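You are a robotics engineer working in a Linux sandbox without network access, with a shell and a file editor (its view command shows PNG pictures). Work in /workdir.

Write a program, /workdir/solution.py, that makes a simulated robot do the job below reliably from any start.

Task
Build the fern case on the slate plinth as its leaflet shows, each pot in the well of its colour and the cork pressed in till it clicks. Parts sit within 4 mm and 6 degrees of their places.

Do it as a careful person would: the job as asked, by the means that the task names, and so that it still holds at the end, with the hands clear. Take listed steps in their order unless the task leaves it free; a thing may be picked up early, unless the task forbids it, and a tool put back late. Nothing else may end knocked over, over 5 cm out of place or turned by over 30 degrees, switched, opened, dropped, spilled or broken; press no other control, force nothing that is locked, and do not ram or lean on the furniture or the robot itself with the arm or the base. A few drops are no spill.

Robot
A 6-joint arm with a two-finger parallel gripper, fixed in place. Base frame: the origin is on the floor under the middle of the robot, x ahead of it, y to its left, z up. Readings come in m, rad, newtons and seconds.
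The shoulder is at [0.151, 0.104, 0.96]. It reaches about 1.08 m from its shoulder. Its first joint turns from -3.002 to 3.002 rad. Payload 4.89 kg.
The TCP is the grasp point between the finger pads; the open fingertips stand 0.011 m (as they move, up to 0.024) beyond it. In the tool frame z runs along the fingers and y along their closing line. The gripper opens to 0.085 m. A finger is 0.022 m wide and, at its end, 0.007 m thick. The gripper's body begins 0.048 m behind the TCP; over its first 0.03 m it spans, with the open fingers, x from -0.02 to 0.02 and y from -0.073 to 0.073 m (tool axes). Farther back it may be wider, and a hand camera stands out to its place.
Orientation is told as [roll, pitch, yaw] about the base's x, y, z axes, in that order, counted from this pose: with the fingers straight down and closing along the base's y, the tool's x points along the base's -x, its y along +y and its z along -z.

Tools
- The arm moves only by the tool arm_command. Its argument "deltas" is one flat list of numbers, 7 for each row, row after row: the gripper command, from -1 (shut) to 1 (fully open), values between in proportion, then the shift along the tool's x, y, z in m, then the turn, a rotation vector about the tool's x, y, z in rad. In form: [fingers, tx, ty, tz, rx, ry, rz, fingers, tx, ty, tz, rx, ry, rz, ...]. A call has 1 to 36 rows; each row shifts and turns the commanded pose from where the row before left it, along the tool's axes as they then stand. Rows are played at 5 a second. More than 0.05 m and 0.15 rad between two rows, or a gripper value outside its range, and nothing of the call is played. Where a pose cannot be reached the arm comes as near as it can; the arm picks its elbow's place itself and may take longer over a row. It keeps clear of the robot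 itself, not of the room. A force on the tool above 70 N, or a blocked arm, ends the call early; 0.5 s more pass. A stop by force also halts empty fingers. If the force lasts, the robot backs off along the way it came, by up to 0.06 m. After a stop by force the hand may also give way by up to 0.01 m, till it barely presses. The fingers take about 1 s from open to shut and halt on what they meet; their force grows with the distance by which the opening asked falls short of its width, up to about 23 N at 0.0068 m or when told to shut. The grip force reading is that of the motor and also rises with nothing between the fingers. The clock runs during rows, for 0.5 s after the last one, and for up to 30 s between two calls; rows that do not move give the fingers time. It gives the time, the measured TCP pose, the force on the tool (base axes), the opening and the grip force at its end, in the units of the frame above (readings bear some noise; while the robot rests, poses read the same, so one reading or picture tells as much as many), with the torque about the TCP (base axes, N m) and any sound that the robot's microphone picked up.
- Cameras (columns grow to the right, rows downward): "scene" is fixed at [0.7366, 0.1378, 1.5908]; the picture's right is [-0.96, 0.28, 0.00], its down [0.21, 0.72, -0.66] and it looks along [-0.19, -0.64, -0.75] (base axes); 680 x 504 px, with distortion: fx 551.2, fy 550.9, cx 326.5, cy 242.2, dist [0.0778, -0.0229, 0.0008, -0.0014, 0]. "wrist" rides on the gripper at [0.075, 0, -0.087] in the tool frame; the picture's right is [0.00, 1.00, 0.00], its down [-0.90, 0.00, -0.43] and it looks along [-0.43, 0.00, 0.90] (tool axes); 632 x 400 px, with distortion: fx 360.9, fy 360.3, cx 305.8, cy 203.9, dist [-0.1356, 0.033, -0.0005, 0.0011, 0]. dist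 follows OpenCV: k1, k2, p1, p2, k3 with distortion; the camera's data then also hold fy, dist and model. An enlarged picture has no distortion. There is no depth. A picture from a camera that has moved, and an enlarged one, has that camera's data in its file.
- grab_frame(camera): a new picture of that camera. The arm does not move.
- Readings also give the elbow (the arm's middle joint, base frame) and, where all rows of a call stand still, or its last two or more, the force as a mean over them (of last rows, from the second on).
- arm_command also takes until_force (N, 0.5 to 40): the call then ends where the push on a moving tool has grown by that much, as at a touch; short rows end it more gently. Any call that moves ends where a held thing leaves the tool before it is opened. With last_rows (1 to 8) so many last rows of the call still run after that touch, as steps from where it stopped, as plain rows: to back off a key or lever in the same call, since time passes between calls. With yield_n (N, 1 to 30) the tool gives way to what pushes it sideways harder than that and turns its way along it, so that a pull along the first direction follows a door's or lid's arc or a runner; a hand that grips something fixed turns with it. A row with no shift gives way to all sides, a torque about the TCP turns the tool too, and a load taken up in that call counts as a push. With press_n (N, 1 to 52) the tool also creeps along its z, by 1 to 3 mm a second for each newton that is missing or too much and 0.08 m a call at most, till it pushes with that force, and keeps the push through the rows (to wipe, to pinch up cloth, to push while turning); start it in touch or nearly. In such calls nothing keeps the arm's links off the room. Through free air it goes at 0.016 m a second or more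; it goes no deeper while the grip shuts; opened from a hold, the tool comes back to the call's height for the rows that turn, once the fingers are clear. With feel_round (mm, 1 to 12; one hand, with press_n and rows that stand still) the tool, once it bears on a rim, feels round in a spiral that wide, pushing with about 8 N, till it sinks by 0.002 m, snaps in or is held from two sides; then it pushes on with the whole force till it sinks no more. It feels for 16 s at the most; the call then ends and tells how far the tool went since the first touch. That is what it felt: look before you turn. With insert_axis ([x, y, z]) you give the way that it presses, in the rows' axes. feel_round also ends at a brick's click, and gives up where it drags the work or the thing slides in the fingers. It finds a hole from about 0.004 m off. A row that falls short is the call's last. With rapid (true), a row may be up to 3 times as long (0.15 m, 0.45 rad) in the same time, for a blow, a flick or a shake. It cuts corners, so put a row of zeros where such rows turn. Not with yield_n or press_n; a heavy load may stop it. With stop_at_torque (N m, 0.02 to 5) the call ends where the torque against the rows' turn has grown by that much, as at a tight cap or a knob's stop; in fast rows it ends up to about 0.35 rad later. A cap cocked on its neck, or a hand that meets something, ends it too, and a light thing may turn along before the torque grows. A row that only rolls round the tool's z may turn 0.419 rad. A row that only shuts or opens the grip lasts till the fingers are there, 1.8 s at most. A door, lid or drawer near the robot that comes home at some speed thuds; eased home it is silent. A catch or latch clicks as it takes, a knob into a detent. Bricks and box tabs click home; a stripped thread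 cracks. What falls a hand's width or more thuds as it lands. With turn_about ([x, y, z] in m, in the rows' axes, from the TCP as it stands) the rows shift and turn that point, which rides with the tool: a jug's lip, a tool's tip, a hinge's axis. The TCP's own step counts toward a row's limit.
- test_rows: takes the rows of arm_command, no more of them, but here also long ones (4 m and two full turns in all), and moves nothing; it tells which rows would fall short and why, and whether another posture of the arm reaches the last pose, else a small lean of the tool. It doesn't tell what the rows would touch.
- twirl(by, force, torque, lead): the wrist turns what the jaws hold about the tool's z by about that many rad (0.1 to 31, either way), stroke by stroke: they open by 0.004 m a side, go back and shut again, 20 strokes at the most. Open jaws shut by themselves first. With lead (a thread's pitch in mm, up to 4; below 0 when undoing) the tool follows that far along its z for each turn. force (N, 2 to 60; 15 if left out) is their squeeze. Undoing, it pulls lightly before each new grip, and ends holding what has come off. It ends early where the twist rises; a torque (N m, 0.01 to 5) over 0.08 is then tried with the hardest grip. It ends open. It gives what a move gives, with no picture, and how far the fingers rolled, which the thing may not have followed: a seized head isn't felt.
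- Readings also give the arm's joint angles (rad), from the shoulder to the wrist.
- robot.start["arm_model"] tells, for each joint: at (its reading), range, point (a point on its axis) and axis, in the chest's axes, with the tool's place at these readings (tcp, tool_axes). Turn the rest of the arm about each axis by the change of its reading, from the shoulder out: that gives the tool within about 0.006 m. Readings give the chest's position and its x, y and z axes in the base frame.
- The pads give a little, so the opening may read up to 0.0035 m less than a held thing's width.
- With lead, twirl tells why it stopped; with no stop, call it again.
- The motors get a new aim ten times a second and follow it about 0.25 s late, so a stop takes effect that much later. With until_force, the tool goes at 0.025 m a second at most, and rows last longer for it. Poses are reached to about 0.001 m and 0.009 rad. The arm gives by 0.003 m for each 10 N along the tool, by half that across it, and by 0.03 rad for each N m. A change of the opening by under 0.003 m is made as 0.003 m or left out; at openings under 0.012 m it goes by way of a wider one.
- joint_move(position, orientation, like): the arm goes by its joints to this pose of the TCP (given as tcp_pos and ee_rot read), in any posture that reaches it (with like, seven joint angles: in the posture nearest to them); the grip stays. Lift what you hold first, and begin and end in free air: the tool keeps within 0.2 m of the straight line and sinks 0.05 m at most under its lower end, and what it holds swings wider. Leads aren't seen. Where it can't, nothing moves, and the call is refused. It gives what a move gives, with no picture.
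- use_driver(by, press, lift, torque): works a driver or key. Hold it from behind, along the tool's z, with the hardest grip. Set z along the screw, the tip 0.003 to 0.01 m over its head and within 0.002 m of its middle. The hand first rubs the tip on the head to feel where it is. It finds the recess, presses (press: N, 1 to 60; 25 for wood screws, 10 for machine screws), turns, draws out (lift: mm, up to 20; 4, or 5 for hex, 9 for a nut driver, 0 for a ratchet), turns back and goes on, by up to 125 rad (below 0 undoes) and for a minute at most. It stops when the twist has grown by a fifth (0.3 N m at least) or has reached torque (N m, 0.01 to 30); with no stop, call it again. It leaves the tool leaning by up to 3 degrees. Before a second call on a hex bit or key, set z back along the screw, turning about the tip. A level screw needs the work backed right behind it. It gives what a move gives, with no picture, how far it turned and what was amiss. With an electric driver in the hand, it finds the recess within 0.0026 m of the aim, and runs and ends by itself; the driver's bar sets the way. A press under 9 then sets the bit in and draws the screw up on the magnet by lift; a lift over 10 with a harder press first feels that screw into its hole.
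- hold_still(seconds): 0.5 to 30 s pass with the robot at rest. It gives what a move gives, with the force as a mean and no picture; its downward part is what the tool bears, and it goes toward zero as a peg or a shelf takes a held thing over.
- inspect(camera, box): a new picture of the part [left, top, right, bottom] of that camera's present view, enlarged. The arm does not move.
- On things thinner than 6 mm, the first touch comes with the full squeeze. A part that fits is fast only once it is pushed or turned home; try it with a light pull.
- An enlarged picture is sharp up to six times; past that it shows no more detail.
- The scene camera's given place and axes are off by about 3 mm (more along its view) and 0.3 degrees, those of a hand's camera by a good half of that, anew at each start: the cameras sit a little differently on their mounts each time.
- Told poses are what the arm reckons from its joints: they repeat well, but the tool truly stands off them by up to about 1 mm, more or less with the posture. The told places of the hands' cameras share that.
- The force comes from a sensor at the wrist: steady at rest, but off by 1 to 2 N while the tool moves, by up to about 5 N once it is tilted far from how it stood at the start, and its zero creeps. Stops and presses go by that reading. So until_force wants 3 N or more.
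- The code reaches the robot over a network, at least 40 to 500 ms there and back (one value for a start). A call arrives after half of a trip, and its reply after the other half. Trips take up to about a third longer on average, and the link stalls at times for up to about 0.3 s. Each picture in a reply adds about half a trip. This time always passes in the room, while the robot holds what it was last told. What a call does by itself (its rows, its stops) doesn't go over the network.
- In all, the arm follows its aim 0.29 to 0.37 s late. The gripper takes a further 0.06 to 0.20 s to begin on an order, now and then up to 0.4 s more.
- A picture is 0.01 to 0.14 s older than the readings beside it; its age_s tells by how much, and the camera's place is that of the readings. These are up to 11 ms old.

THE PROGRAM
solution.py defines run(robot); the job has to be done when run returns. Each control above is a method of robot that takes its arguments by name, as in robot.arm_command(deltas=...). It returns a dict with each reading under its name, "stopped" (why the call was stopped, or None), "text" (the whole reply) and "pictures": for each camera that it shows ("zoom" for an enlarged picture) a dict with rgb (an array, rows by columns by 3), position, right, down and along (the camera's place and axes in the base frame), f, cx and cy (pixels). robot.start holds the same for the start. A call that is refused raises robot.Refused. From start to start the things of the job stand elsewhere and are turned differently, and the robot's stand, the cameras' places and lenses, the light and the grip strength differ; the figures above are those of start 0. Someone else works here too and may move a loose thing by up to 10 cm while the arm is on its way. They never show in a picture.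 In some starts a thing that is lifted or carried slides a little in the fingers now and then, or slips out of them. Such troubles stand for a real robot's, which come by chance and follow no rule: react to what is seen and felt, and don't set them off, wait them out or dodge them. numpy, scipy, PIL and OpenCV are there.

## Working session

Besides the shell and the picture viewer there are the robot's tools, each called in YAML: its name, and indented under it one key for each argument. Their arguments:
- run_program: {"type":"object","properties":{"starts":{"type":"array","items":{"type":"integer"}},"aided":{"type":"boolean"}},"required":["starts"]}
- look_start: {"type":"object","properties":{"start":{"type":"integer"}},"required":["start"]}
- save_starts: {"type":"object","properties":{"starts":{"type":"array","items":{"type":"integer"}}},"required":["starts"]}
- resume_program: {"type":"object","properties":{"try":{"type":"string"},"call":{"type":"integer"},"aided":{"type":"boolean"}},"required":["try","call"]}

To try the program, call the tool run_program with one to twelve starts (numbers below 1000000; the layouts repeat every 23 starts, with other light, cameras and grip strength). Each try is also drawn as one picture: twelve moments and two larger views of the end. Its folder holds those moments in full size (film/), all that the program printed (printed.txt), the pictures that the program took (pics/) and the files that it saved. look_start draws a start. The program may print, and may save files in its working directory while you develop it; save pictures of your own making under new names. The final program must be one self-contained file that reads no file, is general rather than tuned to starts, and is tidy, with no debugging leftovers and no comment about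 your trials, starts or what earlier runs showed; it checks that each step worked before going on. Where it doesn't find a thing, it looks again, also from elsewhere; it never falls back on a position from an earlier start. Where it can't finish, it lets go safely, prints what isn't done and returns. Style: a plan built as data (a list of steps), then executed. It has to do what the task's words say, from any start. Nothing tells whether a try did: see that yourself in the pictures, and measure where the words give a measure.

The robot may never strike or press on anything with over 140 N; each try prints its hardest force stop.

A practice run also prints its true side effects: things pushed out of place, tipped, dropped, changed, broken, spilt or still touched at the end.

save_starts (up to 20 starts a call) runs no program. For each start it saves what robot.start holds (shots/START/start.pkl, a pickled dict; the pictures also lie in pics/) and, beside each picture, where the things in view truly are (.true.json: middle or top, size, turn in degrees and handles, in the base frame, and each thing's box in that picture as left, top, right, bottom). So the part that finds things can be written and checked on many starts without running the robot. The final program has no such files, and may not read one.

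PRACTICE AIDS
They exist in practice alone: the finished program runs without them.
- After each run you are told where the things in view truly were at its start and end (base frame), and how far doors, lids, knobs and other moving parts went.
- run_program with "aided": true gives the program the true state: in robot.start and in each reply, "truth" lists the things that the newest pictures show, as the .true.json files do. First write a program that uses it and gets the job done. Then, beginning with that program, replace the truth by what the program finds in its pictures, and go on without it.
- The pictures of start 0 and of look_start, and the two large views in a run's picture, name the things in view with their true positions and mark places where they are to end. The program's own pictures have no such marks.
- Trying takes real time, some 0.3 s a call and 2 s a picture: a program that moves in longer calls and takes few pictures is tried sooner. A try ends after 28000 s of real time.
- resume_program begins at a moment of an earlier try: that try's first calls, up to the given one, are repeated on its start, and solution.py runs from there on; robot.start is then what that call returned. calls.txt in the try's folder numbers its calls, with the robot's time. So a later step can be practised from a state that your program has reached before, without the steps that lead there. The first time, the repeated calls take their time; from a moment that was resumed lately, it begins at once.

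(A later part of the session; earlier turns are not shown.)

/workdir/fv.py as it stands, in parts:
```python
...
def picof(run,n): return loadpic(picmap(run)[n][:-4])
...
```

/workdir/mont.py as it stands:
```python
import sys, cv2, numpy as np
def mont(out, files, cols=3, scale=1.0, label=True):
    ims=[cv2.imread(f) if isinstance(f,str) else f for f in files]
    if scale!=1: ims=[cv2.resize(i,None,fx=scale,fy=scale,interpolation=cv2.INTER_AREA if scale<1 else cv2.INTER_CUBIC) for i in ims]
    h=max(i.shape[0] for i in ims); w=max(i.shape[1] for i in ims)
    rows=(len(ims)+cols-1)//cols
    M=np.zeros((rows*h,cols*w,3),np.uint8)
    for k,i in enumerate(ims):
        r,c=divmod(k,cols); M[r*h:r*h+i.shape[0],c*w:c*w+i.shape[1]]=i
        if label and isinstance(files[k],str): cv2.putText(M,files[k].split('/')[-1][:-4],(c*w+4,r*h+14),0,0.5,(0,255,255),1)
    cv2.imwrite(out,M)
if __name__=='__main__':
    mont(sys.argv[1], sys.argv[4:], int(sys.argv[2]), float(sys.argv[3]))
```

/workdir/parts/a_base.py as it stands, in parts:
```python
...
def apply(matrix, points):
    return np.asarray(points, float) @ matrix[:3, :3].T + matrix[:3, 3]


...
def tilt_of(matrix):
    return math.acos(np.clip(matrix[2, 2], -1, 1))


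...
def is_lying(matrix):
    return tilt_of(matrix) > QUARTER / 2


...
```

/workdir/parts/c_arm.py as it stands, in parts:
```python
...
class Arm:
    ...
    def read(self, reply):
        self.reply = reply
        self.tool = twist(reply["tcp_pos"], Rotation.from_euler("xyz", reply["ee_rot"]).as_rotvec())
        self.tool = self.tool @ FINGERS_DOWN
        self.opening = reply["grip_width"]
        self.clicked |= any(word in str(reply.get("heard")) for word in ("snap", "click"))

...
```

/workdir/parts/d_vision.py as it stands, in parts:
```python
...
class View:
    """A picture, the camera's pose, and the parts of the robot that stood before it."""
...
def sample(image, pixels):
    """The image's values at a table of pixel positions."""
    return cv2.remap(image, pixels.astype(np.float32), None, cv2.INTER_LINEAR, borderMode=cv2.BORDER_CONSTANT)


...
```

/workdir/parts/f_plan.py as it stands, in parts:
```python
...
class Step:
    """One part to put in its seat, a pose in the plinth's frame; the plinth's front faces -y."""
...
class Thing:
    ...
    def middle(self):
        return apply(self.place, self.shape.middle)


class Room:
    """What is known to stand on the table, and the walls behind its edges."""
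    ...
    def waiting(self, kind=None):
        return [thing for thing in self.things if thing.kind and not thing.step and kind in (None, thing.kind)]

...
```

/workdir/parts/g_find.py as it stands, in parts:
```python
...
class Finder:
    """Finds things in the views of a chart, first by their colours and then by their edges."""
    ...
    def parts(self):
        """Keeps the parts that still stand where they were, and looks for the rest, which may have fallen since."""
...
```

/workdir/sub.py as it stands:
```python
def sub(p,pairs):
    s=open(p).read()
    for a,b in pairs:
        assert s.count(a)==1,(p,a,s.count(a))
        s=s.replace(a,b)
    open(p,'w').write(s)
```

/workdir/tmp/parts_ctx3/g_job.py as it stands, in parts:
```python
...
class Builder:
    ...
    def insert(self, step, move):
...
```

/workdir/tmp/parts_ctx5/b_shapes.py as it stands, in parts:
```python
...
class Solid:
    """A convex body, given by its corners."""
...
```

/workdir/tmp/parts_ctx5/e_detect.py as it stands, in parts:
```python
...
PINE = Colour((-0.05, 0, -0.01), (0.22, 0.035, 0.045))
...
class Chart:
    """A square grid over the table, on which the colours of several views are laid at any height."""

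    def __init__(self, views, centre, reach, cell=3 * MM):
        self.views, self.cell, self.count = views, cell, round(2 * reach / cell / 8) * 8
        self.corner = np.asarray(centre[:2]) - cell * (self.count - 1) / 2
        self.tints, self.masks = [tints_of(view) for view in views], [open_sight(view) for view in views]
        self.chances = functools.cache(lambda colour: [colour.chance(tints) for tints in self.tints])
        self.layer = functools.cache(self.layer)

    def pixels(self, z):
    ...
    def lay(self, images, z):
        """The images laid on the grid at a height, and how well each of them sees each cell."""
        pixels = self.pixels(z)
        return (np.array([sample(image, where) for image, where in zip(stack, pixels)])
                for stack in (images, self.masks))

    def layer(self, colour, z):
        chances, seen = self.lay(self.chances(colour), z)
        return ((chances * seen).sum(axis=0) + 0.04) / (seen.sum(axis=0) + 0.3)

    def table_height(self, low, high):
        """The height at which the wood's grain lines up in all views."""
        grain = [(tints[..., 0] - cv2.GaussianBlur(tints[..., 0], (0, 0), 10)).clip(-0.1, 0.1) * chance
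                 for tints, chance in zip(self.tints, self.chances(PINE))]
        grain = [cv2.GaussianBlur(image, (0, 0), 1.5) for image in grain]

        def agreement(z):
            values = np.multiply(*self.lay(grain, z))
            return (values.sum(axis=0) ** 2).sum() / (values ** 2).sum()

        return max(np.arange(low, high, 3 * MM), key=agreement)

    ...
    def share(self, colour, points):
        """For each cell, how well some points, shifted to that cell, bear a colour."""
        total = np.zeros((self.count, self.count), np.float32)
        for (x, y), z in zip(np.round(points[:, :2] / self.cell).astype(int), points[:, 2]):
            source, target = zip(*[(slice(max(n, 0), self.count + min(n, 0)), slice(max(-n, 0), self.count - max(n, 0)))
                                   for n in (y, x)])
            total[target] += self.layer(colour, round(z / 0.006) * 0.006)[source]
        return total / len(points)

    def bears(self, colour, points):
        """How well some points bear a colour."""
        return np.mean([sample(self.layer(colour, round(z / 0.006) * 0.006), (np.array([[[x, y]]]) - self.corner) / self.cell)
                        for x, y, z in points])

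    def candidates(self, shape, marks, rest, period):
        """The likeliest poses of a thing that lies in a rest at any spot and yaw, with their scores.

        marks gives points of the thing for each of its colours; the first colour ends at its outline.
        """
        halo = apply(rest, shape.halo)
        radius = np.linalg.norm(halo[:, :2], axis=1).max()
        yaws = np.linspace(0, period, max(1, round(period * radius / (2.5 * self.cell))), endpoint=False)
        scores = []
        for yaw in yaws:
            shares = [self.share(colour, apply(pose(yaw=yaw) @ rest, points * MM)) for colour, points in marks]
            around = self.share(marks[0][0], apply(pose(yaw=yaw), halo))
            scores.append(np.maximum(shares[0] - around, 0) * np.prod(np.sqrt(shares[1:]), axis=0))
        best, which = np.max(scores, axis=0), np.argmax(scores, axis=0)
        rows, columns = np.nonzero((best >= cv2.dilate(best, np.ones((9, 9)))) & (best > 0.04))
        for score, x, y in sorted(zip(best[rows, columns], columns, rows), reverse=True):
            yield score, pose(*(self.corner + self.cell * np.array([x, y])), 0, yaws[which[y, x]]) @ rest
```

```bash
cd /workdir; cat parts/h_job.py
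```

```text
# ------------------------------------------------------------------------------ the job

ATTEMPTS = 6
HEADROOM = 20 * MM
LOOK_HEIGHT = 70 * MM
HOVER = 3.5 * MM
TOUCH = 6.0
CLEARLY_BETTER = 0.06            # the gain in support that it takes to prefer a less likely fit
SNUG = np.array([0.5 * MM, 0.4 * MM, 0.5 * MM, 0.006, 0.008, 0.006])
LOOSE = np.array([2 * MM, 0.4 * MM, 2 * MM, 0.008, 0.04, 0.008])
SLID = np.array([6 * MM, 0.4 * MM, 7 * MM, 0.016, 0.12, 0.016])
SURVEYS = [                      # places of the tool about the shoulder: radius, azimuth and height
    [(radius, azimuth + turn, height) for radius, sweep in ((near, 1), (far, -1)) for azimuth in (0.45, 0.15, -0.15)[::sweep]]
    for near, far, turn, height in ((0.5, 0.7, 0, 0.2), (0.55, 0.74, 0.04, 0.17), (0.45, 0.64, 0.1, 0.2))]
CALIBRATION = [(1.9, 0, 0.3), (0, 0.4, 0.3), (0, -0.35, 0.34), (0, 0, 0.3), (-1.9, 0, 0.3)]


class Builder:
    def __init__(self, robot):
        self.arm = Arm(robot)
        self.linkage = self.arm.linkage
        self.cameras = Cameras(self.arm)
        self.room = Room(self.linkage.base[2] - 0.2)
        eye, along = self.cameras.scene[:3, 3], self.cameras.scene[:3, 2]
        self.focus = eye + along * (self.room.table - eye[2]) / along[2]
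        self.surveys = itertools.cycle(SURVEYS)
        self.stale = True      # whether the table has to be surveyed before the next step
        self.move = None       # the move whose part is in the fingers
        self.held = None       # that part's pose in the tool's frame
        self.middles = []      # where along the closing line the cameras have seen the pads meet
        self.tried = []        # the tool's poses at both ends of the moves tried for the present step

    # --- getting about

    def carried(self):
        """An upright frame at the lowest end of the hand or of what it holds, in the tool's frame."""
        if self.move is None:
            return pose(z=24 * MM) @ FINGERS_DOWN
        return self.held

    def reachable(self, tool):
        return self.linkage.within_reach(tool, (tool @ self.carried())[:3, 3])

    def off_walls(self, tool):
        """The pose shifted so far that the arm keeps clear of the walls."""
        for normal, offset in self.room.walls:
            corners = np.vstack([apply(place, solid.corners) for solid, place in self.linkage.bodies(tool)])
            tool = shifted(tool, normal * min(0.0, offset - AMPLE_CLEARANCE - (corners @ normal).max()))
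        return tool

    def upright_path(self, tool, start, end, spacing=30 * MM):
        heights = np.linspace(start, end, math.ceil(abs(end - start) / spacing) + 1)[1:]
        return [self.reachable(raised(tool, height)) for height in heights]

    def follow(self, poses, **options):
        """Moves, and keeps track of what the fingers hold; tells why it was stopped, if it was."""
        stopped = self.arm.follow(poses, **options)
        self.track()
        return stopped

    def go(self, poses, **options):
        """Moves through free air."""
        stopped = self.follow(poses, **options)
        if stopped:
            raise Setback(f"the arm was {stopped}")

    def track(self):
        """Moves the held part along with the tool. One that has slipped out over the case is sought in its seat."""
        if self.move is None:
            return
        room, thing = self.room, self.move.thing
        thing.place = self.arm.tool @ self.held
        if self.arm.opening < 0.4 * thing.kind.width * MM:
            self.move = None
            if room.at_case(thing):
                thing.place = room.plinth.place @ thing.seat
            else:
                room.things.remove(thing)
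            raise Setback("it slipped out of the fingers")

    def rise(self, height):
        self.go(self.upright_path(self.arm.aim, 0, height, 18 * MM))

    def travel(self, target):
        """Rises above the things on the way, crosses over and comes down to the target."""
        carried, start = self.carried(), self.arm.aim
        level = self.room.highest(start[:3, 3], target[:3, 3], self.move and self.move.thing)
        level += HEADROOM + (self.move.grip.depth if self.move else 10 * MM)
        if np.linalg.norm((start - target)[:2, 3]) < 5 * MM and gap(start, target)[1] < 0.05:
            level = max((tool @ carried)[2, 3] for tool in (start, target))
        rise, fall = (max(0.0, level - (tool @ carried)[2, 3]) for tool in (start, target))
        ends = raised(start, rise), raised(target, fall)
        distance, angle = gap(*ends)
        turn = abs(self.linkage.roll(start) - self.linkage.roll(target))
        shares = np.linspace(0, 1, math.ceil(max(distance / 0.035, max(angle, turn) / 0.12)) + 1)[1:]
        crossing = [self.reachable(tool) for tool in self.linkage.swing(*ends, carried, shares)]
        self.go([*self.upright_path(start, 0, rise), *map(self.off_walls, crossing[:-1]), *crossing[-1:]])
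        if fall > 0:
            self.go(self.upright_path(target, fall, 0), until_force=TOUCH)

    def lower(self, target, force=TOUCH, spacing=4 * MM):
        """Goes straight down to the target or till it touches; tells how far above it ended."""
        height = self.arm.aim[2, 3] - self.reachable(target)[2, 3]
        self.follow(self.upright_path(target, height, 0, spacing), pause=0, until_force=force)
        return self.arm.tool[2, 3] - self.reachable(target)[2, 3]

    def face(self, point, turn, pitch, distance):
        """Takes the wrist camera to where it faces a point."""
        tool = pose(yaw=self.linkage.bearing(point) + turn) @ twist(turn=(0, pitch, 0)) @ FINGERS_DOWN
        tool = shifted(tool, point - apply(tool @ self.cameras.mount, (0, 0, distance)))
        self.travel(self.off_walls(self.linkage.within_reach(tool, point)))

    # --- looking about

    def survey(self):
        """Views of the whole table from well above it, from other places than the last time."""
        base, views = self.linkage.base, []
        heading = math.atan2(*(self.focus - base)[1::-1])
        places = next(self.surveys)
        self.rise(max(0.0, base[2] + 0.14 - self.arm.aim[2, 3]))
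        self.arm.fingers(FULL_OPENING)
        for index, (radius, azimuth, height) in enumerate(places):
            tool = shifted(pose(yaw=heading + azimuth) @ pose(radius, 0, height) @ FINGERS_DOWN, base)
            self.travel(self.off_walls(tool))
            views.append(self.cameras.look("wrist"))
            if index in (0, 3):
                views.append(self.cameras.look("scene"))
        return views

    def get_bearings(self):
        """Finds the table, the plinth and the leaflet; tells which well takes which pot."""
        views, shoulder = self.survey(), self.linkage.base[2]
        table = Chart(views, self.focus, 0.45, 6 * MM).table_height(shoulder - 0.4, shoulder)
        chart = Chart(views, self.focus, 0.75)
        room = self.room = Room(table, *chart.table_top(table))
        finder = Finder(room, chart)
        room.plinth = room.add(finder.plinth())
        room.table = room.plinth.place[2, 3]
        wells = finder.wells()
        Finder(room, Chart(views, self.focus, 0.9, 8 * MM)).leaflet()
        self.calibrate()
        return wells

    def calibrate(self):
        """Measures the plinth from five sides, which also shows how both cameras truly sit."""
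        room, cameras, plinth, views = self.room, self.cameras, self.room.plinth, []
        for stance in CALIBRATION:
            self.face(apply(plinth.place, (0, 0, PLINTH_TOP * MM)), *stance)
            views.append(cameras.look("wrist", plinth.cloud))
        plinth.place = cameras.calibrate_wrist(views, plinth.place)
        room.table = plinth.place[2, 3]
        cameras.calibrate_scene(cameras.look("scene", plinth.cloud), plinth.place)

    def take_stock(self):
        finder = Finder(self.room, Chart(self.survey(), self.focus, 0.75))
        finder.case()
        finder.parts()
        self.stale = False

    # --- measuring

    def measure_waiting(self, thing):
        """Measures a part where it waits; tells whether that is about where it was thought to be."""
        view = self.cameras.look("wrist", apply(thing.place, thing.shape.halo))
        found = measure(thing.shape, thing.place, [view], thing.rest.spread, self.room.hiders(thing))
        if found.support < TRUSTED:
            self.room.things.remove(thing)
            raise Setback("it isn't where it was")
        distance, angle = gap(thing.place, found.motion @ thing.place)
        thing.place = found.motion @ thing.place
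        self.room.note_stand(thing)
        return distance < 4 * MM and angle < 0.1

    def look_at(self, thing):
        """Both cameras' views of a part; if it is at the case, the case is measured anew in each."""
        room = self.room
        case = [member for member in room.case() if member is not thing]
        points = np.vstack([thing.cloud, *(member.cloud for member in case)])
        points = points[np.linalg.norm(points - thing.place[:3, 3], axis=1) < 0.11]
        wrist, scene = (self.cameras.look(camera, points) for camera in ("wrist", "scene"))
        self.track()
        if not room.at_case(thing):
            return [wrist, scene]
        by_wrist, by_scene = (fit([(member.shape, member.place) for member in case], [view], (MM, MM, 0, 0, 0, 0.004),
                                  room.plinth.place, room.hiders(*case)) for view in (wrist, scene))
        if max(by_wrist.support, by_scene.support) < TRUSTED:
            raise Setback("the plinth isn't where it was")
        motion = by_wrist.motion if by_wrist.support >= TRUSTED else np.eye(4)
        for member in case:
            member.place = motion @ member.place
        if by_scene.support >= TRUSTED:
            scene.place = motion @ inverse(by_scene.motion) @ scene.place
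        return [wrist, scene]

    def measure_held(self, guides, spread):
        """Measures how the part sits in the fingers, and how its guides stand."""
        thing, grip = self.move.thing, self.move.grip
        views = self.look_at(thing)
        for guide in guides:
            found = fit([(guide.shape, guide.place)], views, guide.kind.play, guide.place, self.room.hiders(guide))
            if found.support >= TRUSTED:
                guide.place = found.motion @ guide.place
        place = self.arm.tool @ grip.squared(self.held, np.median(self.middles or [0]))
        freedom = [1, 1 if self.middles else 3, 1, 1, 1, 4 if grip.kind.is_round and thing.shape.period else 1]
        slides = np.arange(0, grip.depth if spread is LOOSE else MM, 10 * MM)
        guesses = [(place, spread, CLEARLY_BETTER), *((raised(place, -slide), SLID, 0) for slide in slides)]
        fits = [(fit([(thing.shape, guess)], views, doubt * freedom, guess @ grip.hold, self.room.hiders(thing)),
                 guess, favour) for guess, doubt, favour in guesses]
        found, place, _ = max(fits, key=lambda entry: entry[0].support + entry[2])
        if found.support < TRUSTED:
            raise Setback("it can't be made out in the fingers")
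        self.held = inverse(self.arm.tool) @ found.motion @ place
        self.middles.append((self.held @ grip.hold)[1, 3])
        self.track()

    def check_seated(self, thing):
        """Makes sure that a part sits in its seat, from other sides too if the first look leaves doubt."""
        middle, fault = twist(thing.shape.middle), "it isn't seen in its seat"
        for turn in (None, 0.9, -0.9):
            if turn:
                self.face(thing.middle, turn, 0, 0.28)
            views = self.look_at(thing)
            ideal = self.room.plinth.place @ thing.seat
            seated, other = (fit([(thing.shape, ideal)], views, spread, ideal @ middle, self.room.hiders(thing))
                             for spread in ((0.7 * MM, 0.7 * MM, 0.2 * MM, 0.006, 0.006, 0.01),
                                            (2 * MM, 2 * MM, 5 * MM, 0.04, 0.04, 0.03)))
            found = other if other.support > seated.support + CLEARLY_BETTER else seated
            if found.support >= TRUSTED:
                thing.place = found.motion @ ideal
                distance, angle = self.off = gap(thing.place @ middle, ideal @ middle)
                if distance < 3 * MM and angle < 4 * DEG:
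                    return
                fault = f"it sits {distance / MM:.1f} mm and {angle / DEG:.1f} degrees off"
        raise Setback(fault)

    # --- handling a part

    def choose(self, step):
        """The best move for a step; a detour if there is no direct one for a part whose sides have been made out."""
        parts = self.room.waiting(step.kind)
        parts = [thing for thing in parts if self.room.at_case(thing)] or parts
        if not parts:
            raise Setback("it isn't found")
        planner, goal = Planner(self.room, self.linkage, self.tried), self.room.plinth.place @ step.seat
        known = [thing for thing in parts if thing.shape is step.kind.shape]
        moves = [move for thing in known if (move := planner.move(thing, thing.place, goal))]
        moves = moves or [move for thing in parts if (move := planner.detour(thing, goal))]
        if not moves:
            raise Setback("no grip is free and within reach")
        return min(moves, key=lambda move: move.cost)

    def approach(self, step):
        """Comes down over a part for the step; chooses anew where a close look shows it to stand otherwise."""
        for _ in range(8):
            move = self.choose(step)
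            thing, grip = move.thing, move.grip
            self.travel(raised(thing.place @ grip.tool, LOOK_HEIGHT))
            self.arm.fingers(grip.opening)
            if self.measure_waiting(thing):
                tool = thing.place @ grip.tool
                tips = apply(tool, finger_solids(round(grip.opening / MM))[0].corners)[:, 2].min()
                above = thing.cloud[:, 2].max() + 8 * MM - tips
                self.go(self.upright_path(tool, LOOK_HEIGHT + 10 * MM, above, 15 * MM), until_force=TOUCH)
                if self.measure_waiting(thing):
                    return move
        raise Setback("it can't be measured")

    def pick(self, move):
        arm, thing, grip = self.arm, move.thing, move.grip
        if self.lower(thing.place @ grip.tool, spacing=5 * MM) > 2 * MM:
            raise Setback("the fingers met something on their way down")
        arm.fingers(0)
        width = arm.opening
        if not 0.8 < width / (thing.kind.width * MM) < 1.25:
            arm.fingers(max(grip.opening, width + 2 * FINGER_GAP))
            self.room.things.remove(thing)
            raise Setback(f"the fingers closed to {width / MM:.1f} mm")
        self.move, self.held = move, inverse(arm.tool) @ thing.place
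        if move.is_detour:
            thing.home = move.goal
        elif not self.room.at_case(thing):
            thing.home = thing.place
        self.go(self.upright_path(arm.aim, 0, 30 * MM, 10 * MM), pause=0)

    def aim(self, goal, height=0.0):
        """The pose of the tool that holds the part at a height over a goal."""
        return raised(goal, height) @ inverse(self.held)

    def line_up(self, goal, depth, guides):
        """Brings the part just over its seat, till the pictures show it there; gives the tool's pose."""
        thing, kind = self.move.thing, self.move.thing.kind
        foot = thing.shape.cloud[thing.shape.cloud[:, 2] < 2 * MM]
        for attempt in range(8):
            over = raised(goal(), depth + HOVER)
            upright = self.aim(over)
            target = self.reachable(upright)
            path = self.arm.run_up(target, over[:3, 3]) if attempt and kind.stand else [target]
            touched = self.follow(path, until_force=TOUCH)
            if touched:
                self.rise(15 * MM)
            self.measure_held(guides, LOOSE if touched else SNUG)
            off = self.off = apply(inverse(raised(goal(), depth + HOVER)) @ thing.place, foot) - foot
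            if not touched and np.all(np.abs(off[:, :2]) < np.array(kind.tolerance) * MM * (1 + 0.1 * attempt)):
                self.arm.aim = target
                return upright
        raise Setback("it can't be lined up with its seat")

    def present(self, place, guides):
        """Measures the part at a pose; a thin one is turned so far that the scene camera sees its face."""
        ray = unit(place[:3, 3] - self.cameras.scene[:3, 3])

        def shows(turn):
            tool = self.aim(place @ pose(yaw=turn))
            return abs(tool[:3, 1] @ ray) > 0.3 and abs(self.linkage.roll(tool)) < ROLL_LIMIT

        turn = next(filter(shows, (0, 0.5, -0.5, 1, -1)), 0) if self.move.thing.kind.is_thin else 0
        self.travel(self.aim(place @ pose(yaw=turn)))
        self.measure_held(guides, LOOSE)
        if turn:
            self.travel(self.aim(place))

    def set_down(self, goal, depth, guides=()):
        """Lowers the held part into a seat of some depth; goal() gives the seat's pose as last measured."""
        thing = self.move.thing
        for _ in range(4):
            self.present(raised(goal(), depth + max(25 * MM, self.move.grip.depth)), guides)
            upright = self.line_up(goal, depth, guides)
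            self.lower(raised(upright, goal()[2, 3] - thing.place[2, 3] - 6 * MM))
            above = self.above = thing.middle[2] - apply(goal(), thing.shape.middle)[2]
            if above < np.clip(0.45 * depth, 3 * MM, 7 * MM):
                return
            self.go(self.upright_path(upright, above - depth - HOVER, 8 * MM, 10 * MM))
        raise Setback("it doesn't go into its seat")

    def release(self):
        self.arm.fingers(self.move.grip.opening)
        self.move = None
        self.rise(LOOK_HEIGHT)

    def put_back(self):
        """Sets the held part down at its home, or at least lowers it there till it rests; it has to be found anew."""
        thing = self.move.thing
        try:
            self.set_down(lambda: thing.home, (STAND_TOP - STAND_FLOOR) * MM if thing.kind.stand else 0.0)
        except Setback:
            if self.move is None:
                raise
            self.travel(self.aim(thing.home, 50 * MM))
            self.lower(self.aim(thing.home, -10 * MM))
        self.room.things.remove(thing)
        self.release()

    def press_home(self, thing):
        """Presses the held part till it clicks, harder if it doesn't, and at last with shut fingertips."""
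        for force in (30, 40):
            if not self.arm.clicked:
                self.lower(raised(self.arm.aim, -12 * MM), force, 2 * MM)
        self.release()
        if not self.arm.clicked:
            self.arm.fingers(0)
            tool = pose(*thing.place[:3, 3], yaw_of(self.arm.aim @ FINGERS_DOWN)) @ FINGERS_DOWN
            tool = raised(tool, thing.shape.high[2] + fingertip(0))
            self.travel(raised(tool, 10 * MM))
            self.lower(raised(tool, -15 * MM), 35, 2 * MM)
            self.rise(LOOK_HEIGHT)

    # --- one step, and what follows a setback

    def carry_out(self, step):
        room = self.room
        if self.stale:
            self.take_stock()
        move = self.approach(step)
        thing, guides = move.thing, room.guides(step)
        thing.seat = step.seat if move.is_detour else inverse(room.plinth.place) @ move.goal
        self.tried += [place @ move.grip.tool for place in (thing.place, move.goal)]
        self.pick(move)
        if move.is_detour:
            raise Setback("it has to be set down and taken anew")
        self.arm.clicked = False
        self.set_down(lambda: room.mouth(guides) @ thing.seat, step.kind.entry * MM, guides)
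        if step.clicks:
            self.press_home(thing)
            if not self.arm.clicked:
                raise Stuck("no click was heard")
        else:
            self.release()
            self.check_seated(thing)
        thing.step, self.tried = step, []

    def recover(self):
        """Empties the hand and lifts it clear."""
        self.stale = True
        if self.move:
            self.put_back()
        else:
            self.rise(LOOK_HEIGHT)

    def persist(self, label, action, *arguments):
        """Tries an action till it works, recovering from each setback."""
        for _ in range(ATTEMPTS):
            try:
                return action(*arguments)
            except Setback as setback:
                reason = str(setback)
                print(f"{label}: {reason}")
            with contextlib.suppress(Setback):
                self.recover()
        raise Stuck(reason)


def run(robot):
    builder, left = Builder(robot), ["the whole case"]
    try:
        plan = make_plan(builder.persist("survey", builder.get_bearings))
        left = [step.label for step in plan]
        for step in plan:
            builder.persist(step.label, builder.carry_out, step)
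            left.remove(step.label)
        print("The fern case is built.")
    except (Stuck, robot.Refused) as reason:
        print(f"Stopped, for {reason}. Not done: {', '.join(left)}.")
    with contextlib.suppress(Setback, robot.Refused):
        builder.recover()
```

```bash
cd /workdir; cp exp.py tmp/exp_drops.py; rm exp.py; rm -rf tmp/parts_ctx6; cp -r parts tmp/parts_ctx6; ls runs | tail -12; ls runs/020*; ls runs/020*/* | head -40; cat tmp/ly.py; free -m
```

```text
018_start93
019_start100
019_start101
019_start102
019_start103
019_start115
020_start102
020_start115
020_start116
020_start118
020_start119
020_start121
runs/020_start102:
calls.txt
film
film.png
fits.pkl
log.txt
pics
printed.txt
replies.pkl
solution.py
stock1.pkl
stock10.pkl
stock11.pkl
stock12.pkl
stock13.pkl
stock14.pkl
stock2.pkl
stock3.pkl
stock4.pkl
stock5.pkl
stock6.pkl
stock7.pkl
stock8.pkl
stock9.pkl

runs/020_start115:
calls.txt
film
film.png
fits.pkl
log.txt
pics
printed.txt
replies.pkl
solution.py
stock1.pkl
stock10.pkl
stock11.pkl
stock12.pkl
stock2.pkl
stock3.pkl
stock4.pkl
stock5.pkl
stock6.pkl
stock7.pkl
stock8.pkl
stock9.pkl

runs/020_start116:
calls.txt
film
film.png
fits.pkl
log.txt
pics
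printed.txt
replies.pkl
solution.py
stock1.pkl
stock10.pkl
stock2.pkl
stock3.pkl
stock4.pkl
stock5.pkl
stock6.pkl
stock7.pkl
stock8.pkl
stock9.pkl

runs/020_start118:
calls.txt
film
film.png
fits.pkl
log.txt
pics
printed.txt
replies.pkl
solution.py
stock1.pkl
stock2.pkl
stock3.pkl
stock4.pkl
stock5.pkl
stock6.pkl
stock7.pkl

runs/020_start119:
calls.txt
film
film.png
fits.pkl
log.txt
pics
printed.txt
replies.pkl
solution.py
stock1.pkl
stock10.pkl
stock2.pkl
stock3.pkl
stock4.pkl
stock5.pkl
stock6.pkl
stock7.pkl
stock8.pkl
stock9.pkl

runs/020_start121:
calls.txt
film
film.png
fits.pkl
log.txt
pics
printed.txt
replies.pkl
solution.py
stock1.pkl
stock2.pkl
stock3.pkl
stock4.pkl
stock5.pkl
runs/020_start102/calls.txt
runs/020_start102/film.png
runs/020_start102/fits.pkl
runs/020_start102/log.txt
runs/020_start102/printed.txt
runs/020_start102/replies.pkl
runs/020_start102/solution.py
runs/020_start102/stock1.pkl
runs/020_start102/stock10.pkl
runs/020_start102/stock11.pkl
runs/020_start102/stock12.pkl
runs/020_start102/stock13.pkl
runs/020_start102/stock14.pkl
runs/020_start102/stock2.pkl
runs/020_start102/stock3.pkl
runs/020_start102/stock4.pkl
runs/020_start102/stock5.pkl
runs/020_start102/stock6.pkl
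runs/020_start102/stock7.pkl
runs/020_start102/stock8.pkl
runs/020_start102/stock9.pkl
runs/020_start115/calls.txt
runs/020_start115/film.png
runs/020_start115/fits.pkl
runs/020_start115/log.txt
runs/020_start115/printed.txt
runs/020_start115/replies.pkl
runs/020_start115/solution.py
runs/020_start115/stock1.pkl
runs/020_start115/stock10.pkl
runs/020_start115/stock11.pkl
runs/020_start115/stock12.pkl
runs/020_start115/stock2.pkl
runs/020_start115/stock3.pkl
runs/020_start115/stock4.pkl
runs/020_start115/stock5.pkl
runs/020_start115/stock6.pkl
runs/020_start115/stock7.pkl
runs/020_start115/stock8.pkl
runs/020_start115/stock9.pkl
# offline: find parts again after the drop experiment
exec(open('/workdir/fv.py').read().split("if __name__")[0])
KN={k.name:k for k in PARTS_LIST}; SN={id(v):k for k,v in list(globals().items()) if isinstance(v,Shape)}
def load(run,k):
    d=pickle.load(open(glob.glob(f'/workdir/runs/{run}*/drop.pkl')[0],'rb'))
    room=Room(d['table'],d['outline'],d['walls'])
    for n,p in d['things']:
        if n in KN:
            if KN[n] not in (*POTS,VENT_CORK): room.add(Thing(KN[n].shape,p,KN[n],KN[n].rests[0]))
        else:
            t=room.add(Thing(globals()[n],p))
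            if n=='PLINTH': room.plinth=t
    room.stands=[Thing(globals()[n],p) for n,p in d['stands']]
    vs=[View(picof(run,n),place,[(Solid(c/MM),p) for c,p in hid]) for n,cam,place,hid in d['views'][k]]
    return room,Chart(vs,d['focus'],0.75),d
if __name__=='__main__':
  for run in sys.argv[1:]:
    for k in (0,1):
        room,chart,d=load(run,k); truth=[(t['name'],t) for t in d['truth']]; cands=[]
        def note(self,*w):
            if len(w)==4: P=w[2].motion@w[3]; cands.append((w[0],w[1],w[2].support,w[2].count,apply(P,w[0].middle),tilt_of(P)/DEG))
        Finder.note=note; t0=time.time(); Finder(room,chart).parts()
        print(run,k,'%.0fs'%(time.time()-t0),'found',len(room.waiting()))
        if len(sys.argv)==2: [print('     ',SN[id(c[0])],'c%.2f s%.2f n%d'%c[1:4],c[4].round(3),'t%.0f'%c[5]) for c in cands if c[0] in (POST,PANE) and c[2]>0.35]
        for t in room.waiting():
            tr=[x for n,x in truth if t.kind.name.split()[-1] in n and (t.kind not in POTS or n==t.kind.name)]
            x=min(tr,key=lambda x:np.linalg.norm(t.middle-x['centre'])); e=np.linalg.norm(t.middle-x['centre'])*1e3
            if e>7 or (tilt_of(t.place)>0.1)!=(x['tilt']>10):
                if x['tilt']<10 and tilt_of(t.place)<0.1 and e<4 and k: continue
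                cs=sorted((c for c in cands if c[0] is t.shape and np.linalg.norm(c[4]-t.middle)<0.04),key=lambda c:-c[1]*c[2]**2)
                print('   %-15s err %.0f tilt %.0f/%d'%(t.kind.name,e,tilt_of(t.place)/DEG,x['tilt']),*['[c%.2f s%.2f n%d t%.0f]'%(c[1],c[2],c[3],c[5]) for c in cs[:3]])
               total        used        free      shared  buff/cache   available
Mem:            3984         359        3516          13         340        3625
Swap:              0           0           0
```

```bash
cd /workdir; tail -15 runs/020_start121/log.txt | cut -c1-220; cat runs/020_start121/printed.txt; tail -3 runs/020_start121/calls.txt | cut -c1-200; cat fv.py; cat tmp/st.py; for r in runs/020*; do tail -1 $r/calls.txt | cut -c1-100; done
```

```text
   fit266 sightings POST.blank x1 v[221, 222, 224, 226, 228, 229, 231, 233] (0.41 -9.64 0.00 | 0.00 0.00 -7.07) sup 0.19 n 583
   fit267 sightings POST.blank x1 v[221, 222, 224, 226, 228, 229, 231, 233] (0.27 1.00 0.00 | 0.00 0.00 20.83) sup 0.19 n 575
   cand267 POST col 0.22 sup 0.19 n 572 at 0.3986 -0.4357 0.8181 yaw -172.2
   fit268 sightings POST.blank x1 v[221, 222, 224, 226, 228, 229, 231, 233] (2.08 2.72 0.00 | 0.00 0.00 8.28) sup 0.10 n 911
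   fit269 sightings POST.blank x1 v[221, 222, 224, 226, 228, 229, 231, 233] (2.01 2.36 0.00 | 0.00 0.00 0.81) sup 0.12 n 924
   fit270 sightings POST.blank x1 v[221, 222, 224, 226, 228, 229, 231, 233] (1.39 -0.68 0.00 | 0.00 0.00 -2.81) sup 0.16 n 906
   fit271 sightings POST.blank x1 v[221, 222, 224, 226, 228, 229, 231, 233] (7.44 -0.23 0.00 | 0.00 0.00 -5.95) sup 0.20 n 930
   fit272 sightings POST.blank x1 v[221, 222, 224, 226, 228, 229, 231, 233] (-2.08 -3.76 0.00 | 0.00 0.00 6.59) sup 0.13 n 902
   cand272 POST col 0.22 sup 0.20 n 930 at 0.5283 -0.3615 0.8181 yaw -131.9
   fit273 sightings POST.blank x1 v[221, 222, 224, 226, 228, 229, 231, 233] (3.90 -8.24 0.00 | 0.00 0.00 2.40) sup 0.16 n 461
   fit274 sightings POST.blank x1 v[221, 222, 224, 226, 228, 229, 231, 233] (5.54 -8.39 0.00 | 0.00 0.00 -1.35) sup 0.18 n 493
   fit275 sightings POST.blank x1 v[221, 222, 224, 226, 228, 229, 231, 233] (4.95 -9.31 0.00 | 0.00 0.00 1.22) sup 0.15 n 493
   fit276 sightings POST.blank x1 v[221, 222, 224, 226, 228, 229, 231, 233] (-1.73 0.45 0.00 | 0.00 0.00 -1.66) sup 0.11 n 465
   fit277 sightings POST.blank x1 v[221, 222, 224, 226, 228, 229, 231, 233] (5.11 -1.40 0.00 | 0.00 0.00 -1.55) sup 0.13 n 455
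   cand277 POST col 0.20 sup 0.18 n 493 at 0.3584 -0.4416 0.8181 yaw -163.4
fern pot: it slipped out of the fingers
nerve plant pot: it slipped out of the fingers
moss pot: it slipped out of the fingers
front left post: it slipped out of the fingers
231 539.4 s grab_frame
232 542.1 s arm_command
233 542.5 s grab_frame
# usage: fv.py run tag...   -> tmp/f.png ; also importable helpers
exec(open('/workdir/dv.py').read())
def readfits(run):
    out={}
    with open(glob.glob(f'/workdir/runs/{run}*/fits.pkl')[0],'rb') as f:
        while True:
            try: d=pickle.load(f); out[d['tag']]=d
            except EOFError: return out
@functools.lru_cache(None)
def picmap(run):
    folder=glob.glob(f'/workdir/runs/{run}*/')[0]
    calls=[int(l.split()[0]) for l in open(folder+'calls.txt') if 'inspect' in l or 'grab_frame' in l]
    files=sorted((f for f in glob.glob(folder+'pics/*.png') if '/000_' not in f),key=lambda f:int(f.split('/')[-1].split('_')[0]))
    return dict(zip(calls,files))
def picof(run,n): return loadpic(picmap(run)[n][:-4])
def rebuild(run,d):
    S=lambda hs:[(Solid(c/MM),p) for c,p in hs]
    vs=[]
    for n,cam,place,hid in d['views']:
        v=View(picof(run,n),place,S(hid)); v.cam=cam; vs.append(v)
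    return [(eval(s),p) for s,p in d['items']],vs,S(d['hiders'])
def draw(items,v,hid,scale=1):
    return overlay(v,items,scale,False,hid)
if __name__=='__main__':
    run=sys.argv[1]; F=readfits(run); ims=[]
    for t in sys.argv[2:]:
        d=F[int(t)]; items,vs,hid=rebuild(run,d)
        for v in vs:
            its=[(s,d['motion']@p) for s,p in items]
            im=cv2.resize(v.image[:,:,::-1].astype(np.uint8),None,fx=1,fy=1)
            for s,p in its:
                tr=Trace(v,s,p,[*hid,*bodies_of((a,b) for a,b in its if b is not p)])
                if len(tr.points):
                    for u in tr.pixels(inverse(v.place)@p): cv2.circle(im,(int(round(u[0]*8)),int(round(u[1]*8))),8,(0,255,0),-1,cv2.LINE_AA,3)
            cv2.putText(im,t,(4,16),0,0.6,(0,255,255),2); ims.append(im)
    mont('/workdir/tmp/f.png',ims,min(len(ims),2 if len(ims)==4 else 3))
import re,glob,sys,numpy as np
np.set_printoptions(precision=2,suppress=True,linewidth=150)
allk={}
for d in sorted(glob.glob(f'runs/{sys.argv[1]}_*')):
    k=None; per={}
    for l in open(d+'/log.txt'):
        m=re.match(r'> carry_out (.*)',l)
        if m: k=m[1].split()[-1]
        m=re.match(r'  = measure_held grip \((.*?)\)',l)
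        if m:
            v=[float(x) for x in m[1].replace('|','').split()]; per.setdefault(k,[]).append(v); allk.setdefault(k,[]).append(v)
    print(d[5:],*['%s y%.1f rx%.1f rz%.1f;'%(k,*np.median(v,0)[[1,3,5]]) for k,v in per.items()])
for k,v in allk.items():
    v=np.array(v); print(k,len(v),'mean',v.mean(0),'sd',v.std(0),'max',np.abs(v).max(0))
687 1218.3 s arm_command
754 1599.5 s arm_command
653 1293.6 s arm_command
556 989.2 s arm_command
473 1409.0 s arm_command
233 542.5 s grab_frame
```

```bash
cd /workdir; cat dv.py | head -40; cat > tmp/sk.py <<'EOF'
# offline: replay a stock-taking. usage: sk.py run_start N
exec(open('/workdir/fv.py').read().split("if __name__")[0])
import resource
KN={k.name:k for k in PARTS_LIST}; SN={id(v):k for k,v in list(globals().items()) if isinstance(v,Shape)}; SN[id(POST.blank)]='POST.blank'
def load(run,k):
    d=pickle.load(open(glob.glob(f'/workdir/runs/{run}*/stock{k}.pkl')[0],'rb'))
    room=Room(d['table'],d['outline'],d['walls'])
    for n,p,ri,step,seat in d['things']:
        if n in KN: t=room.add(Thing(KN[n].shape,p,KN[n],KN[n].rests[ri])); t.step=step and Step(step,KN[n],seat); t.seat=seat
        else:
            t=room.add(Thing(globals()[n],p))
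            if n=='PLINTH': room.plinth=t
    room.stands=[Thing(globals()[n],p) for n,p in d['stands']]
    vs=[View(picof(run,n),place,[(Solid(c/MM),p) for c,p in hid]) for n,cam,place,hid in d['views']]
    return room,Chart(vs,d['centre'],0.75),d
def rss(): return resource.getrusage(resource.RUSAGE_SELF).ru_maxrss/1e3
if __name__=='__main__':
    run=sys.argv[1]
    for k in sys.argv[2:]:
        room,chart,d=load(run,k)
        def note(self,*w):
            if len(w)==4: P=w[2].motion@w[3]; print('  ',SN[id(w[0])],'c%.2f s%.2f n%d'%(w[1],w[2].support,w[2].count),apply(P,w[0].middle).round(3),'t%.0f'%(tilt_of(P)/DEG),'rss %.0f t %.0f'%(rss(),time.process_time()-t0))
        Finder.note=note; t0=time.process_time(); print('rss',rss()); Finder(room,chart).parts()
        print(run,k,'%.0fs'%(time.process_time()-t0),'found',[(t.kind.name,t.middle.round(3)) for t in room.waiting() if is_lying(t.place)],'rss',rss())
EOF
python tmp/sk.py 020_start121 5
```

```text
# dev helpers on top of the parts
import glob, json, pickle, time, sys
for _f in sorted(glob.glob('/workdir/parts/[a-z]_*.py')): exec(compile(open(_f).read(),_f,'exec'))
from mont import mont
def loadpic(path):
    p=json.load(open(path+'.json')); p['rgb']=cv2.imread(path+'.png')[:,:,::-1].copy(); return p
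def told(p): return frame_of(p['position'],[p['right'],p['down'],p['along']])
NOM=frame_of([0.075,0,-0.087],[[0,1,0],[-0.9028,0,-0.43],[-0.43,0,0.9028]])
def overlay(view,items,scale=2,crop=False,hiders=()):
    im=cv2.resize(view.image[:,:,::-1].astype(np.uint8),None,fx=scale,fy=scale,interpolation=cv2.INTER_CUBIC); allp=[]
    for k,(shape,place) in enumerate(items):
        t=Trace(view,shape,place,hiders)
        if not len(t.points): continue
        px=(t.pixels(inverse(view.place)@place)+.5)*scale-.5; allp.append(px)
        for u in px: cv2.circle(im,(int(round(u[0]*8)),int(round(u[1]*8))),8,[(0,255,0),(255,0,255),(255,255,0)][k%3],-1,cv2.LINE_AA,3)
    if crop and allp:
        px=np.vstack(allp); lo=np.maximum(px.min(0)-25,0).astype(int); hi=(px.max(0)+25).astype(int); im=im[lo[1]:hi[1],lo[0]:hi[0]]
    return im
def show(T): return '(%.1f %.1f %.1f | yaw %.2f tilt %.2f)'%(*(T[:3,3]*1000),math.degrees(yaw_of(T)),math.degrees(tilt_of(T)))
rss 164.188
   POST c0.44 s0.20 n410 [ 0.31  -0.444  0.818] t0 rss 248 t 6
   POST c0.23 s0.22 n709 [ 0.546 -0.323  0.818] t0 rss 248 t 8
   POST c0.22 s0.19 n572 [ 0.399 -0.436  0.818] t0 rss 248 t 9
   POST c0.22 s0.20 n930 [ 0.528 -0.361  0.818] t0 rss 248 t 11
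   POST c0.20 s0.18 n493 [ 0.358 -0.442  0.818] t0 rss 248 t 12
   POST.blank c0.64 s0.54 n666 [ 0.529 -0.362  0.749] t90 rss 617 t 14
   POST.blank c0.64 s0.51 n585 [ 0.528 -0.363  0.749] t90 rss 617 t 14
   POST.blank c0.41 s0.44 n416 [ 0.557 -0.333  0.749] t90 rss 617 t 14
   POST.blank c0.41 s0.47 n520 [ 0.556 -0.333  0.749] t90 rss 617 t 14
   POST.blank c0.36 s0.20 n429 [ 0.533 -0.585  0.749] t90 rss 617 t 15
   POST.blank c0.36 s0.19 n626 [ 0.531 -0.605  0.749] t90 rss 617 t 15
   POST.blank c0.35 s0.16 n526 [ 0.415 -0.699  0.749] t90 rss 617 t 15
   POST.blank c0.35 s0.12 n481 [ 0.407 -0.714  0.749] t90 rss 617 t 15
   POST.blank c0.33 s0.17 n168 [ 0.601 -0.278  0.749] t90 rss 617 t 15
   POST.blank c0.33 s0.08 n200 [ 0.6   -0.282  0.749] t90 rss 617 t 16
020_start121 5 16s found [('corner post', array([ 0.529, -0.362,  0.749]))] rss 616.84
```

```bash
cd /workdir; cat > tmp/e1.py <<'EOF'
import sys; sys.path.insert(0,'/workdir')
from sub import sub
sub('/workdir/parts/e_detect.py',[
("""        self.chances = functools.cache(lambda colour: [colour.chance(tints) for tints in self.tints])
        self.layer = functools.cache(self.layer)
""","""        self.chances, self.layers = {}, {}
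"""),
("""    def layer(self, colour, z):
        chances, seen = self.lay(self.chances(colour), z)
        return ((chances * seen).sum(axis=0) + 0.04) / (seen.sum(axis=0) + 0.3)
""","""    def layer(self, colour, z):
        \"\"\"For each cell, the chance that it has a colour at about some height.\"\"\"
        level = round(z / self.LEVEL)
        if colour not in self.chances:
            self.chances = {colour: [colour.chance(tints) for tints in self.tints]}
        if (colour, level) not in self.layers:
            chances, seen = self.lay(self.chances[colour], level * self.LEVEL)
            self.layers[colour, level] = ((chances * seen).sum(axis=0) + 0.04) / (seen.sum(axis=0) + 0.3)
        return self.layers[colour, level]
"""),
("""    def __init__(self, views, centre, reach, cell=3 * MM):
""","""    LEVEL = 6 * MM

    def __init__(self, views, centre, reach, cell=3 * MM):
"""),
("""        grain = [(tints[..., 0] - cv2.GaussianBlur(tints[..., 0], (0, 0), 10)).clip(-0.1, 0.1) * chance
                 for tints, chance in zip(self.tints, self.chances(PINE))]
""","""        grain = [(tints[..., 0] - cv2.GaussianBlur(tints[..., 0], (0, 0), 10)).clip(-0.1, 0.1) * PINE.chance(tints)
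                 for tints in self.tints]
"""),
("self.layer(colour, round(z / 0.006) * 0.006)[source]","self.layer(colour, z)[source]"),
("""        return np.mean([sample(self.layer(colour, round(z / 0.006) * 0.006), (np.array([[[x, y]]]) - self.corner) / self.cell)
                        for x, y, z in points])
""","""        cells = (points[:, None, None, :2] - self.corner) / self.cell
        return np.mean([sample(self.layer(colour, z), cell) for cell, z in zip(cells, points[:, 2])])
"""),
("""        yaws = np.linspace(0, period, max(1, round(period * radius / (2.5 * self.cell))), endpoint=False)
        scores = []
        for yaw in yaws:
""","""        best, best_yaw = np.zeros((2, self.count, self.count), np.float32)
        for yaw in np.linspace(0, period, max(1, round(period * radius / (2.5 * self.cell))), endpoint=False):
"""),
("""            scores.append(np.maximum(shares[0] - around, 0) * np.prod(np.sqrt(shares[1:]), axis=0))
        best, which = np.max(scores, axis=0), np.argmax(scores, axis=0)
""","""            scores = (shares[0] - around) * np.prod(np.sqrt(shares[1:]), axis=0)
            best_yaw[scores > best] = yaw
            np.maximum(best, scores, out=best)
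"""),
("0, yaws[which[y, x]]) @ rest","0, best_yaw[y, x]) @ rest"),
])
EOF
python tmp/e1.py; python tmp/sk.py 020_start121 5 1 | tail -60
```

```text
   POST c0.22 s0.19 n572 [ 0.399 -0.436  0.818] t0 rss 250 t 10
   POST c0.22 s0.20 n930 [ 0.528 -0.361  0.818] t0 rss 250 t 12
   POST c0.20 s0.18 n493 [ 0.358 -0.442  0.818] t0 rss 250 t 13
   POST.blank c0.64 s0.54 n666 [ 0.529 -0.362  0.749] t90 rss 255 t 14
   POST.blank c0.64 s0.51 n585 [ 0.528 -0.363  0.749] t90 rss 255 t 14
   POST.blank c0.41 s0.44 n416 [ 0.557 -0.333  0.749] t90 rss 255 t 14
   POST.blank c0.41 s0.47 n520 [ 0.556 -0.333  0.749] t90 rss 255 t 15
   POST.blank c0.36 s0.20 n428 [ 0.533 -0.585  0.749] t90 rss 255 t 15
   POST.blank c0.36 s0.19 n626 [ 0.531 -0.605  0.749] t90 rss 255 t 15
   POST.blank c0.35 s0.16 n526 [ 0.415 -0.699  0.749] t90 rss 255 t 15
   POST.blank c0.35 s0.12 n481 [ 0.407 -0.714  0.749] t90 rss 255 t 16
   POST.blank c0.33 s0.17 n168 [ 0.601 -0.278  0.749] t90 rss 255 t 16
   POST.blank c0.33 s0.08 n200 [ 0.6   -0.282  0.749] t90 rss 255 t 16
020_start121 5 16s found [('corner post', array([ 0.529, -0.362,  0.749]))] rss 254.76
rss 276.6
   FRAME c0.58 s0.72 n1207 [ 0.339 -0.53   0.748] t0 rss 277 t 1
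   FRAME c0.41 s0.43 n1471 [ 0.482 -0.658  0.748] t0 rss 277 t 2
   FRAME c0.24 s0.20 n1828 [ 0.66  -0.278  0.748] t0 rss 277 t 2
   FRAME c0.23 s0.13 n1188 [ 0.338 -0.46   0.748] t0 rss 277 t 2
   FRAME c0.20 s0.19 n1628 [ 0.632 -0.319  0.748] t0 rss 277 t 3
   ROOF c0.58 s0.71 n1228 [ 0.483 -0.659  0.78 ] t0 rss 277 t 4
   ROOF c0.28 s0.21 n1078 [ 0.435 -0.608  0.78 ] t0 rss 277 t 4
   ROOF c0.21 s0.11 n1064 [ 0.435 -0.581  0.78 ] t0 rss 277 t 5
   ROOF c0.18 s0.22 n1305 [ 0.63  -0.222  0.78 ] t0 rss 277 t 5
   ROOF c0.17 s0.20 n1300 [ 0.601 -0.264  0.78 ] t0 rss 277 t 5
   POST c0.69 s0.57 n541 [ 0.653 -0.176  0.818] t0 rss 277 t 7
   POST c0.64 s0.57 n618 [ 0.57  -0.301  0.818] t0 rss 277 t 8
   POST c0.64 s0.62 n571 [ 0.625 -0.218  0.818] t0 rss 277 t 9
   POST c0.63 s0.62 n616 [ 0.597 -0.259  0.818] t0 rss 277 t 10
   POST c0.42 s0.20 n473 [ 0.318 -0.452  0.818] t0 rss 277 t 11
   POST c0.31 s0.28 n487 [ 0.41  -0.454  0.818] t0 rss 277 t 12
   POST c0.25 s0.25 n720 [ 0.85  -0.334  0.818] t0 rss 277 t 14
   POST c0.24 s0.38 n116 [1.098 0.063 0.818] t0 rss 277 t 14
   POST c0.24 s0.39 n126 [1.09  0.057 0.818] t0 rss 277 t 14
   POST c0.23 s0.34 n127 [1.04  0.033 0.818] t0 rss 277 t 15
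   POST c0.23 s0.23 n937 [ 0.817 -0.385  0.818] t0 rss 277 t 17
   PANE c0.62 s0.68 n1520 [ 0.779 -0.344  0.803] t0 rss 277 t 18
   PANE c0.61 s0.71 n1677 [ 0.751 -0.379  0.803] t0 rss 277 t 18
   PANE c0.59 s0.69 n1233 [ 0.834 -0.276  0.803] t0 rss 277 t 18
   PANE c0.58 s0.71 n1288 [ 0.806 -0.311  0.803] t0 rss 277 t 19
   PANE c0.32 s0.43 n1451 [ 0.797 -0.33   0.803] t0 rss 277 t 19
   PANE c0.31 s0.33 n1534 [ 0.698 -0.34   0.803] t0 rss 277 t 20
   PANE c0.31 s0.32 n1516 [ 0.811 -0.364  0.803] t0 rss 277 t 20
   PANE c0.29 s0.38 n1407 [ 0.76  -0.265  0.803] t0 rss 277 t 21
   PANE c0.29 s0.30 n1550 [ 0.691 -0.33   0.803] t0 rss 277 t 21
   PANE c0.28 s0.34 n1544 [ 0.722 -0.302  0.803] t0 rss 277 t 22
   PANE c0.28 s0.24 n1352 [ 0.742 -0.247  0.803] t0 rss 277 t 22
   TALL_POT c0.29 s0.75 n486 [ 0.487 -0.393  0.778] t0 rss 288 t 23
   LOW_POT c0.25 s0.74 n426 [ 0.55  -0.764  0.769] t0 rss 295 t 24
   TALL_POT c0.30 s0.36 n376 [ 1.056 -0.229  0.778] t0 rss 303 t 25
   TALL_POT c0.23 s0.73 n328 [ 0.234 -0.679  0.778] t0 rss 303 t 25
   TALL_POT c0.18 s0.24 n178 [ 1.128 -0.154  0.778] t0 rss 303 t 25
   TALL_POT c0.15 s0.22 n333 [ 1.094 -0.269  0.778] t0 rss 303 t 25
   TALL_POT c0.13 s0.26 n128 [ 1.133 -0.132  0.778] t0 rss 303 t 25
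   CORK c0.83 s0.59 n494 [ 0.392 -0.721  0.753] t0 rss 309 t 26
   CORK c0.37 s0.32 n79 [1.237 0.171 0.753] t0 rss 309 t 26
   CORK c0.27 s0.30 n194 [ 0.568 -0.257  0.753] t0 rss 309 t 26
   CORK c0.26 s0.28 n173 [ 0.701 -0.358  0.753] t0 rss 309 t 26
   CORK c0.26 s0.17 n101 [ 0.746 -0.941  0.753] t0 rss 309 t 26
020_start121 1 27s found [] rss 308.672
```

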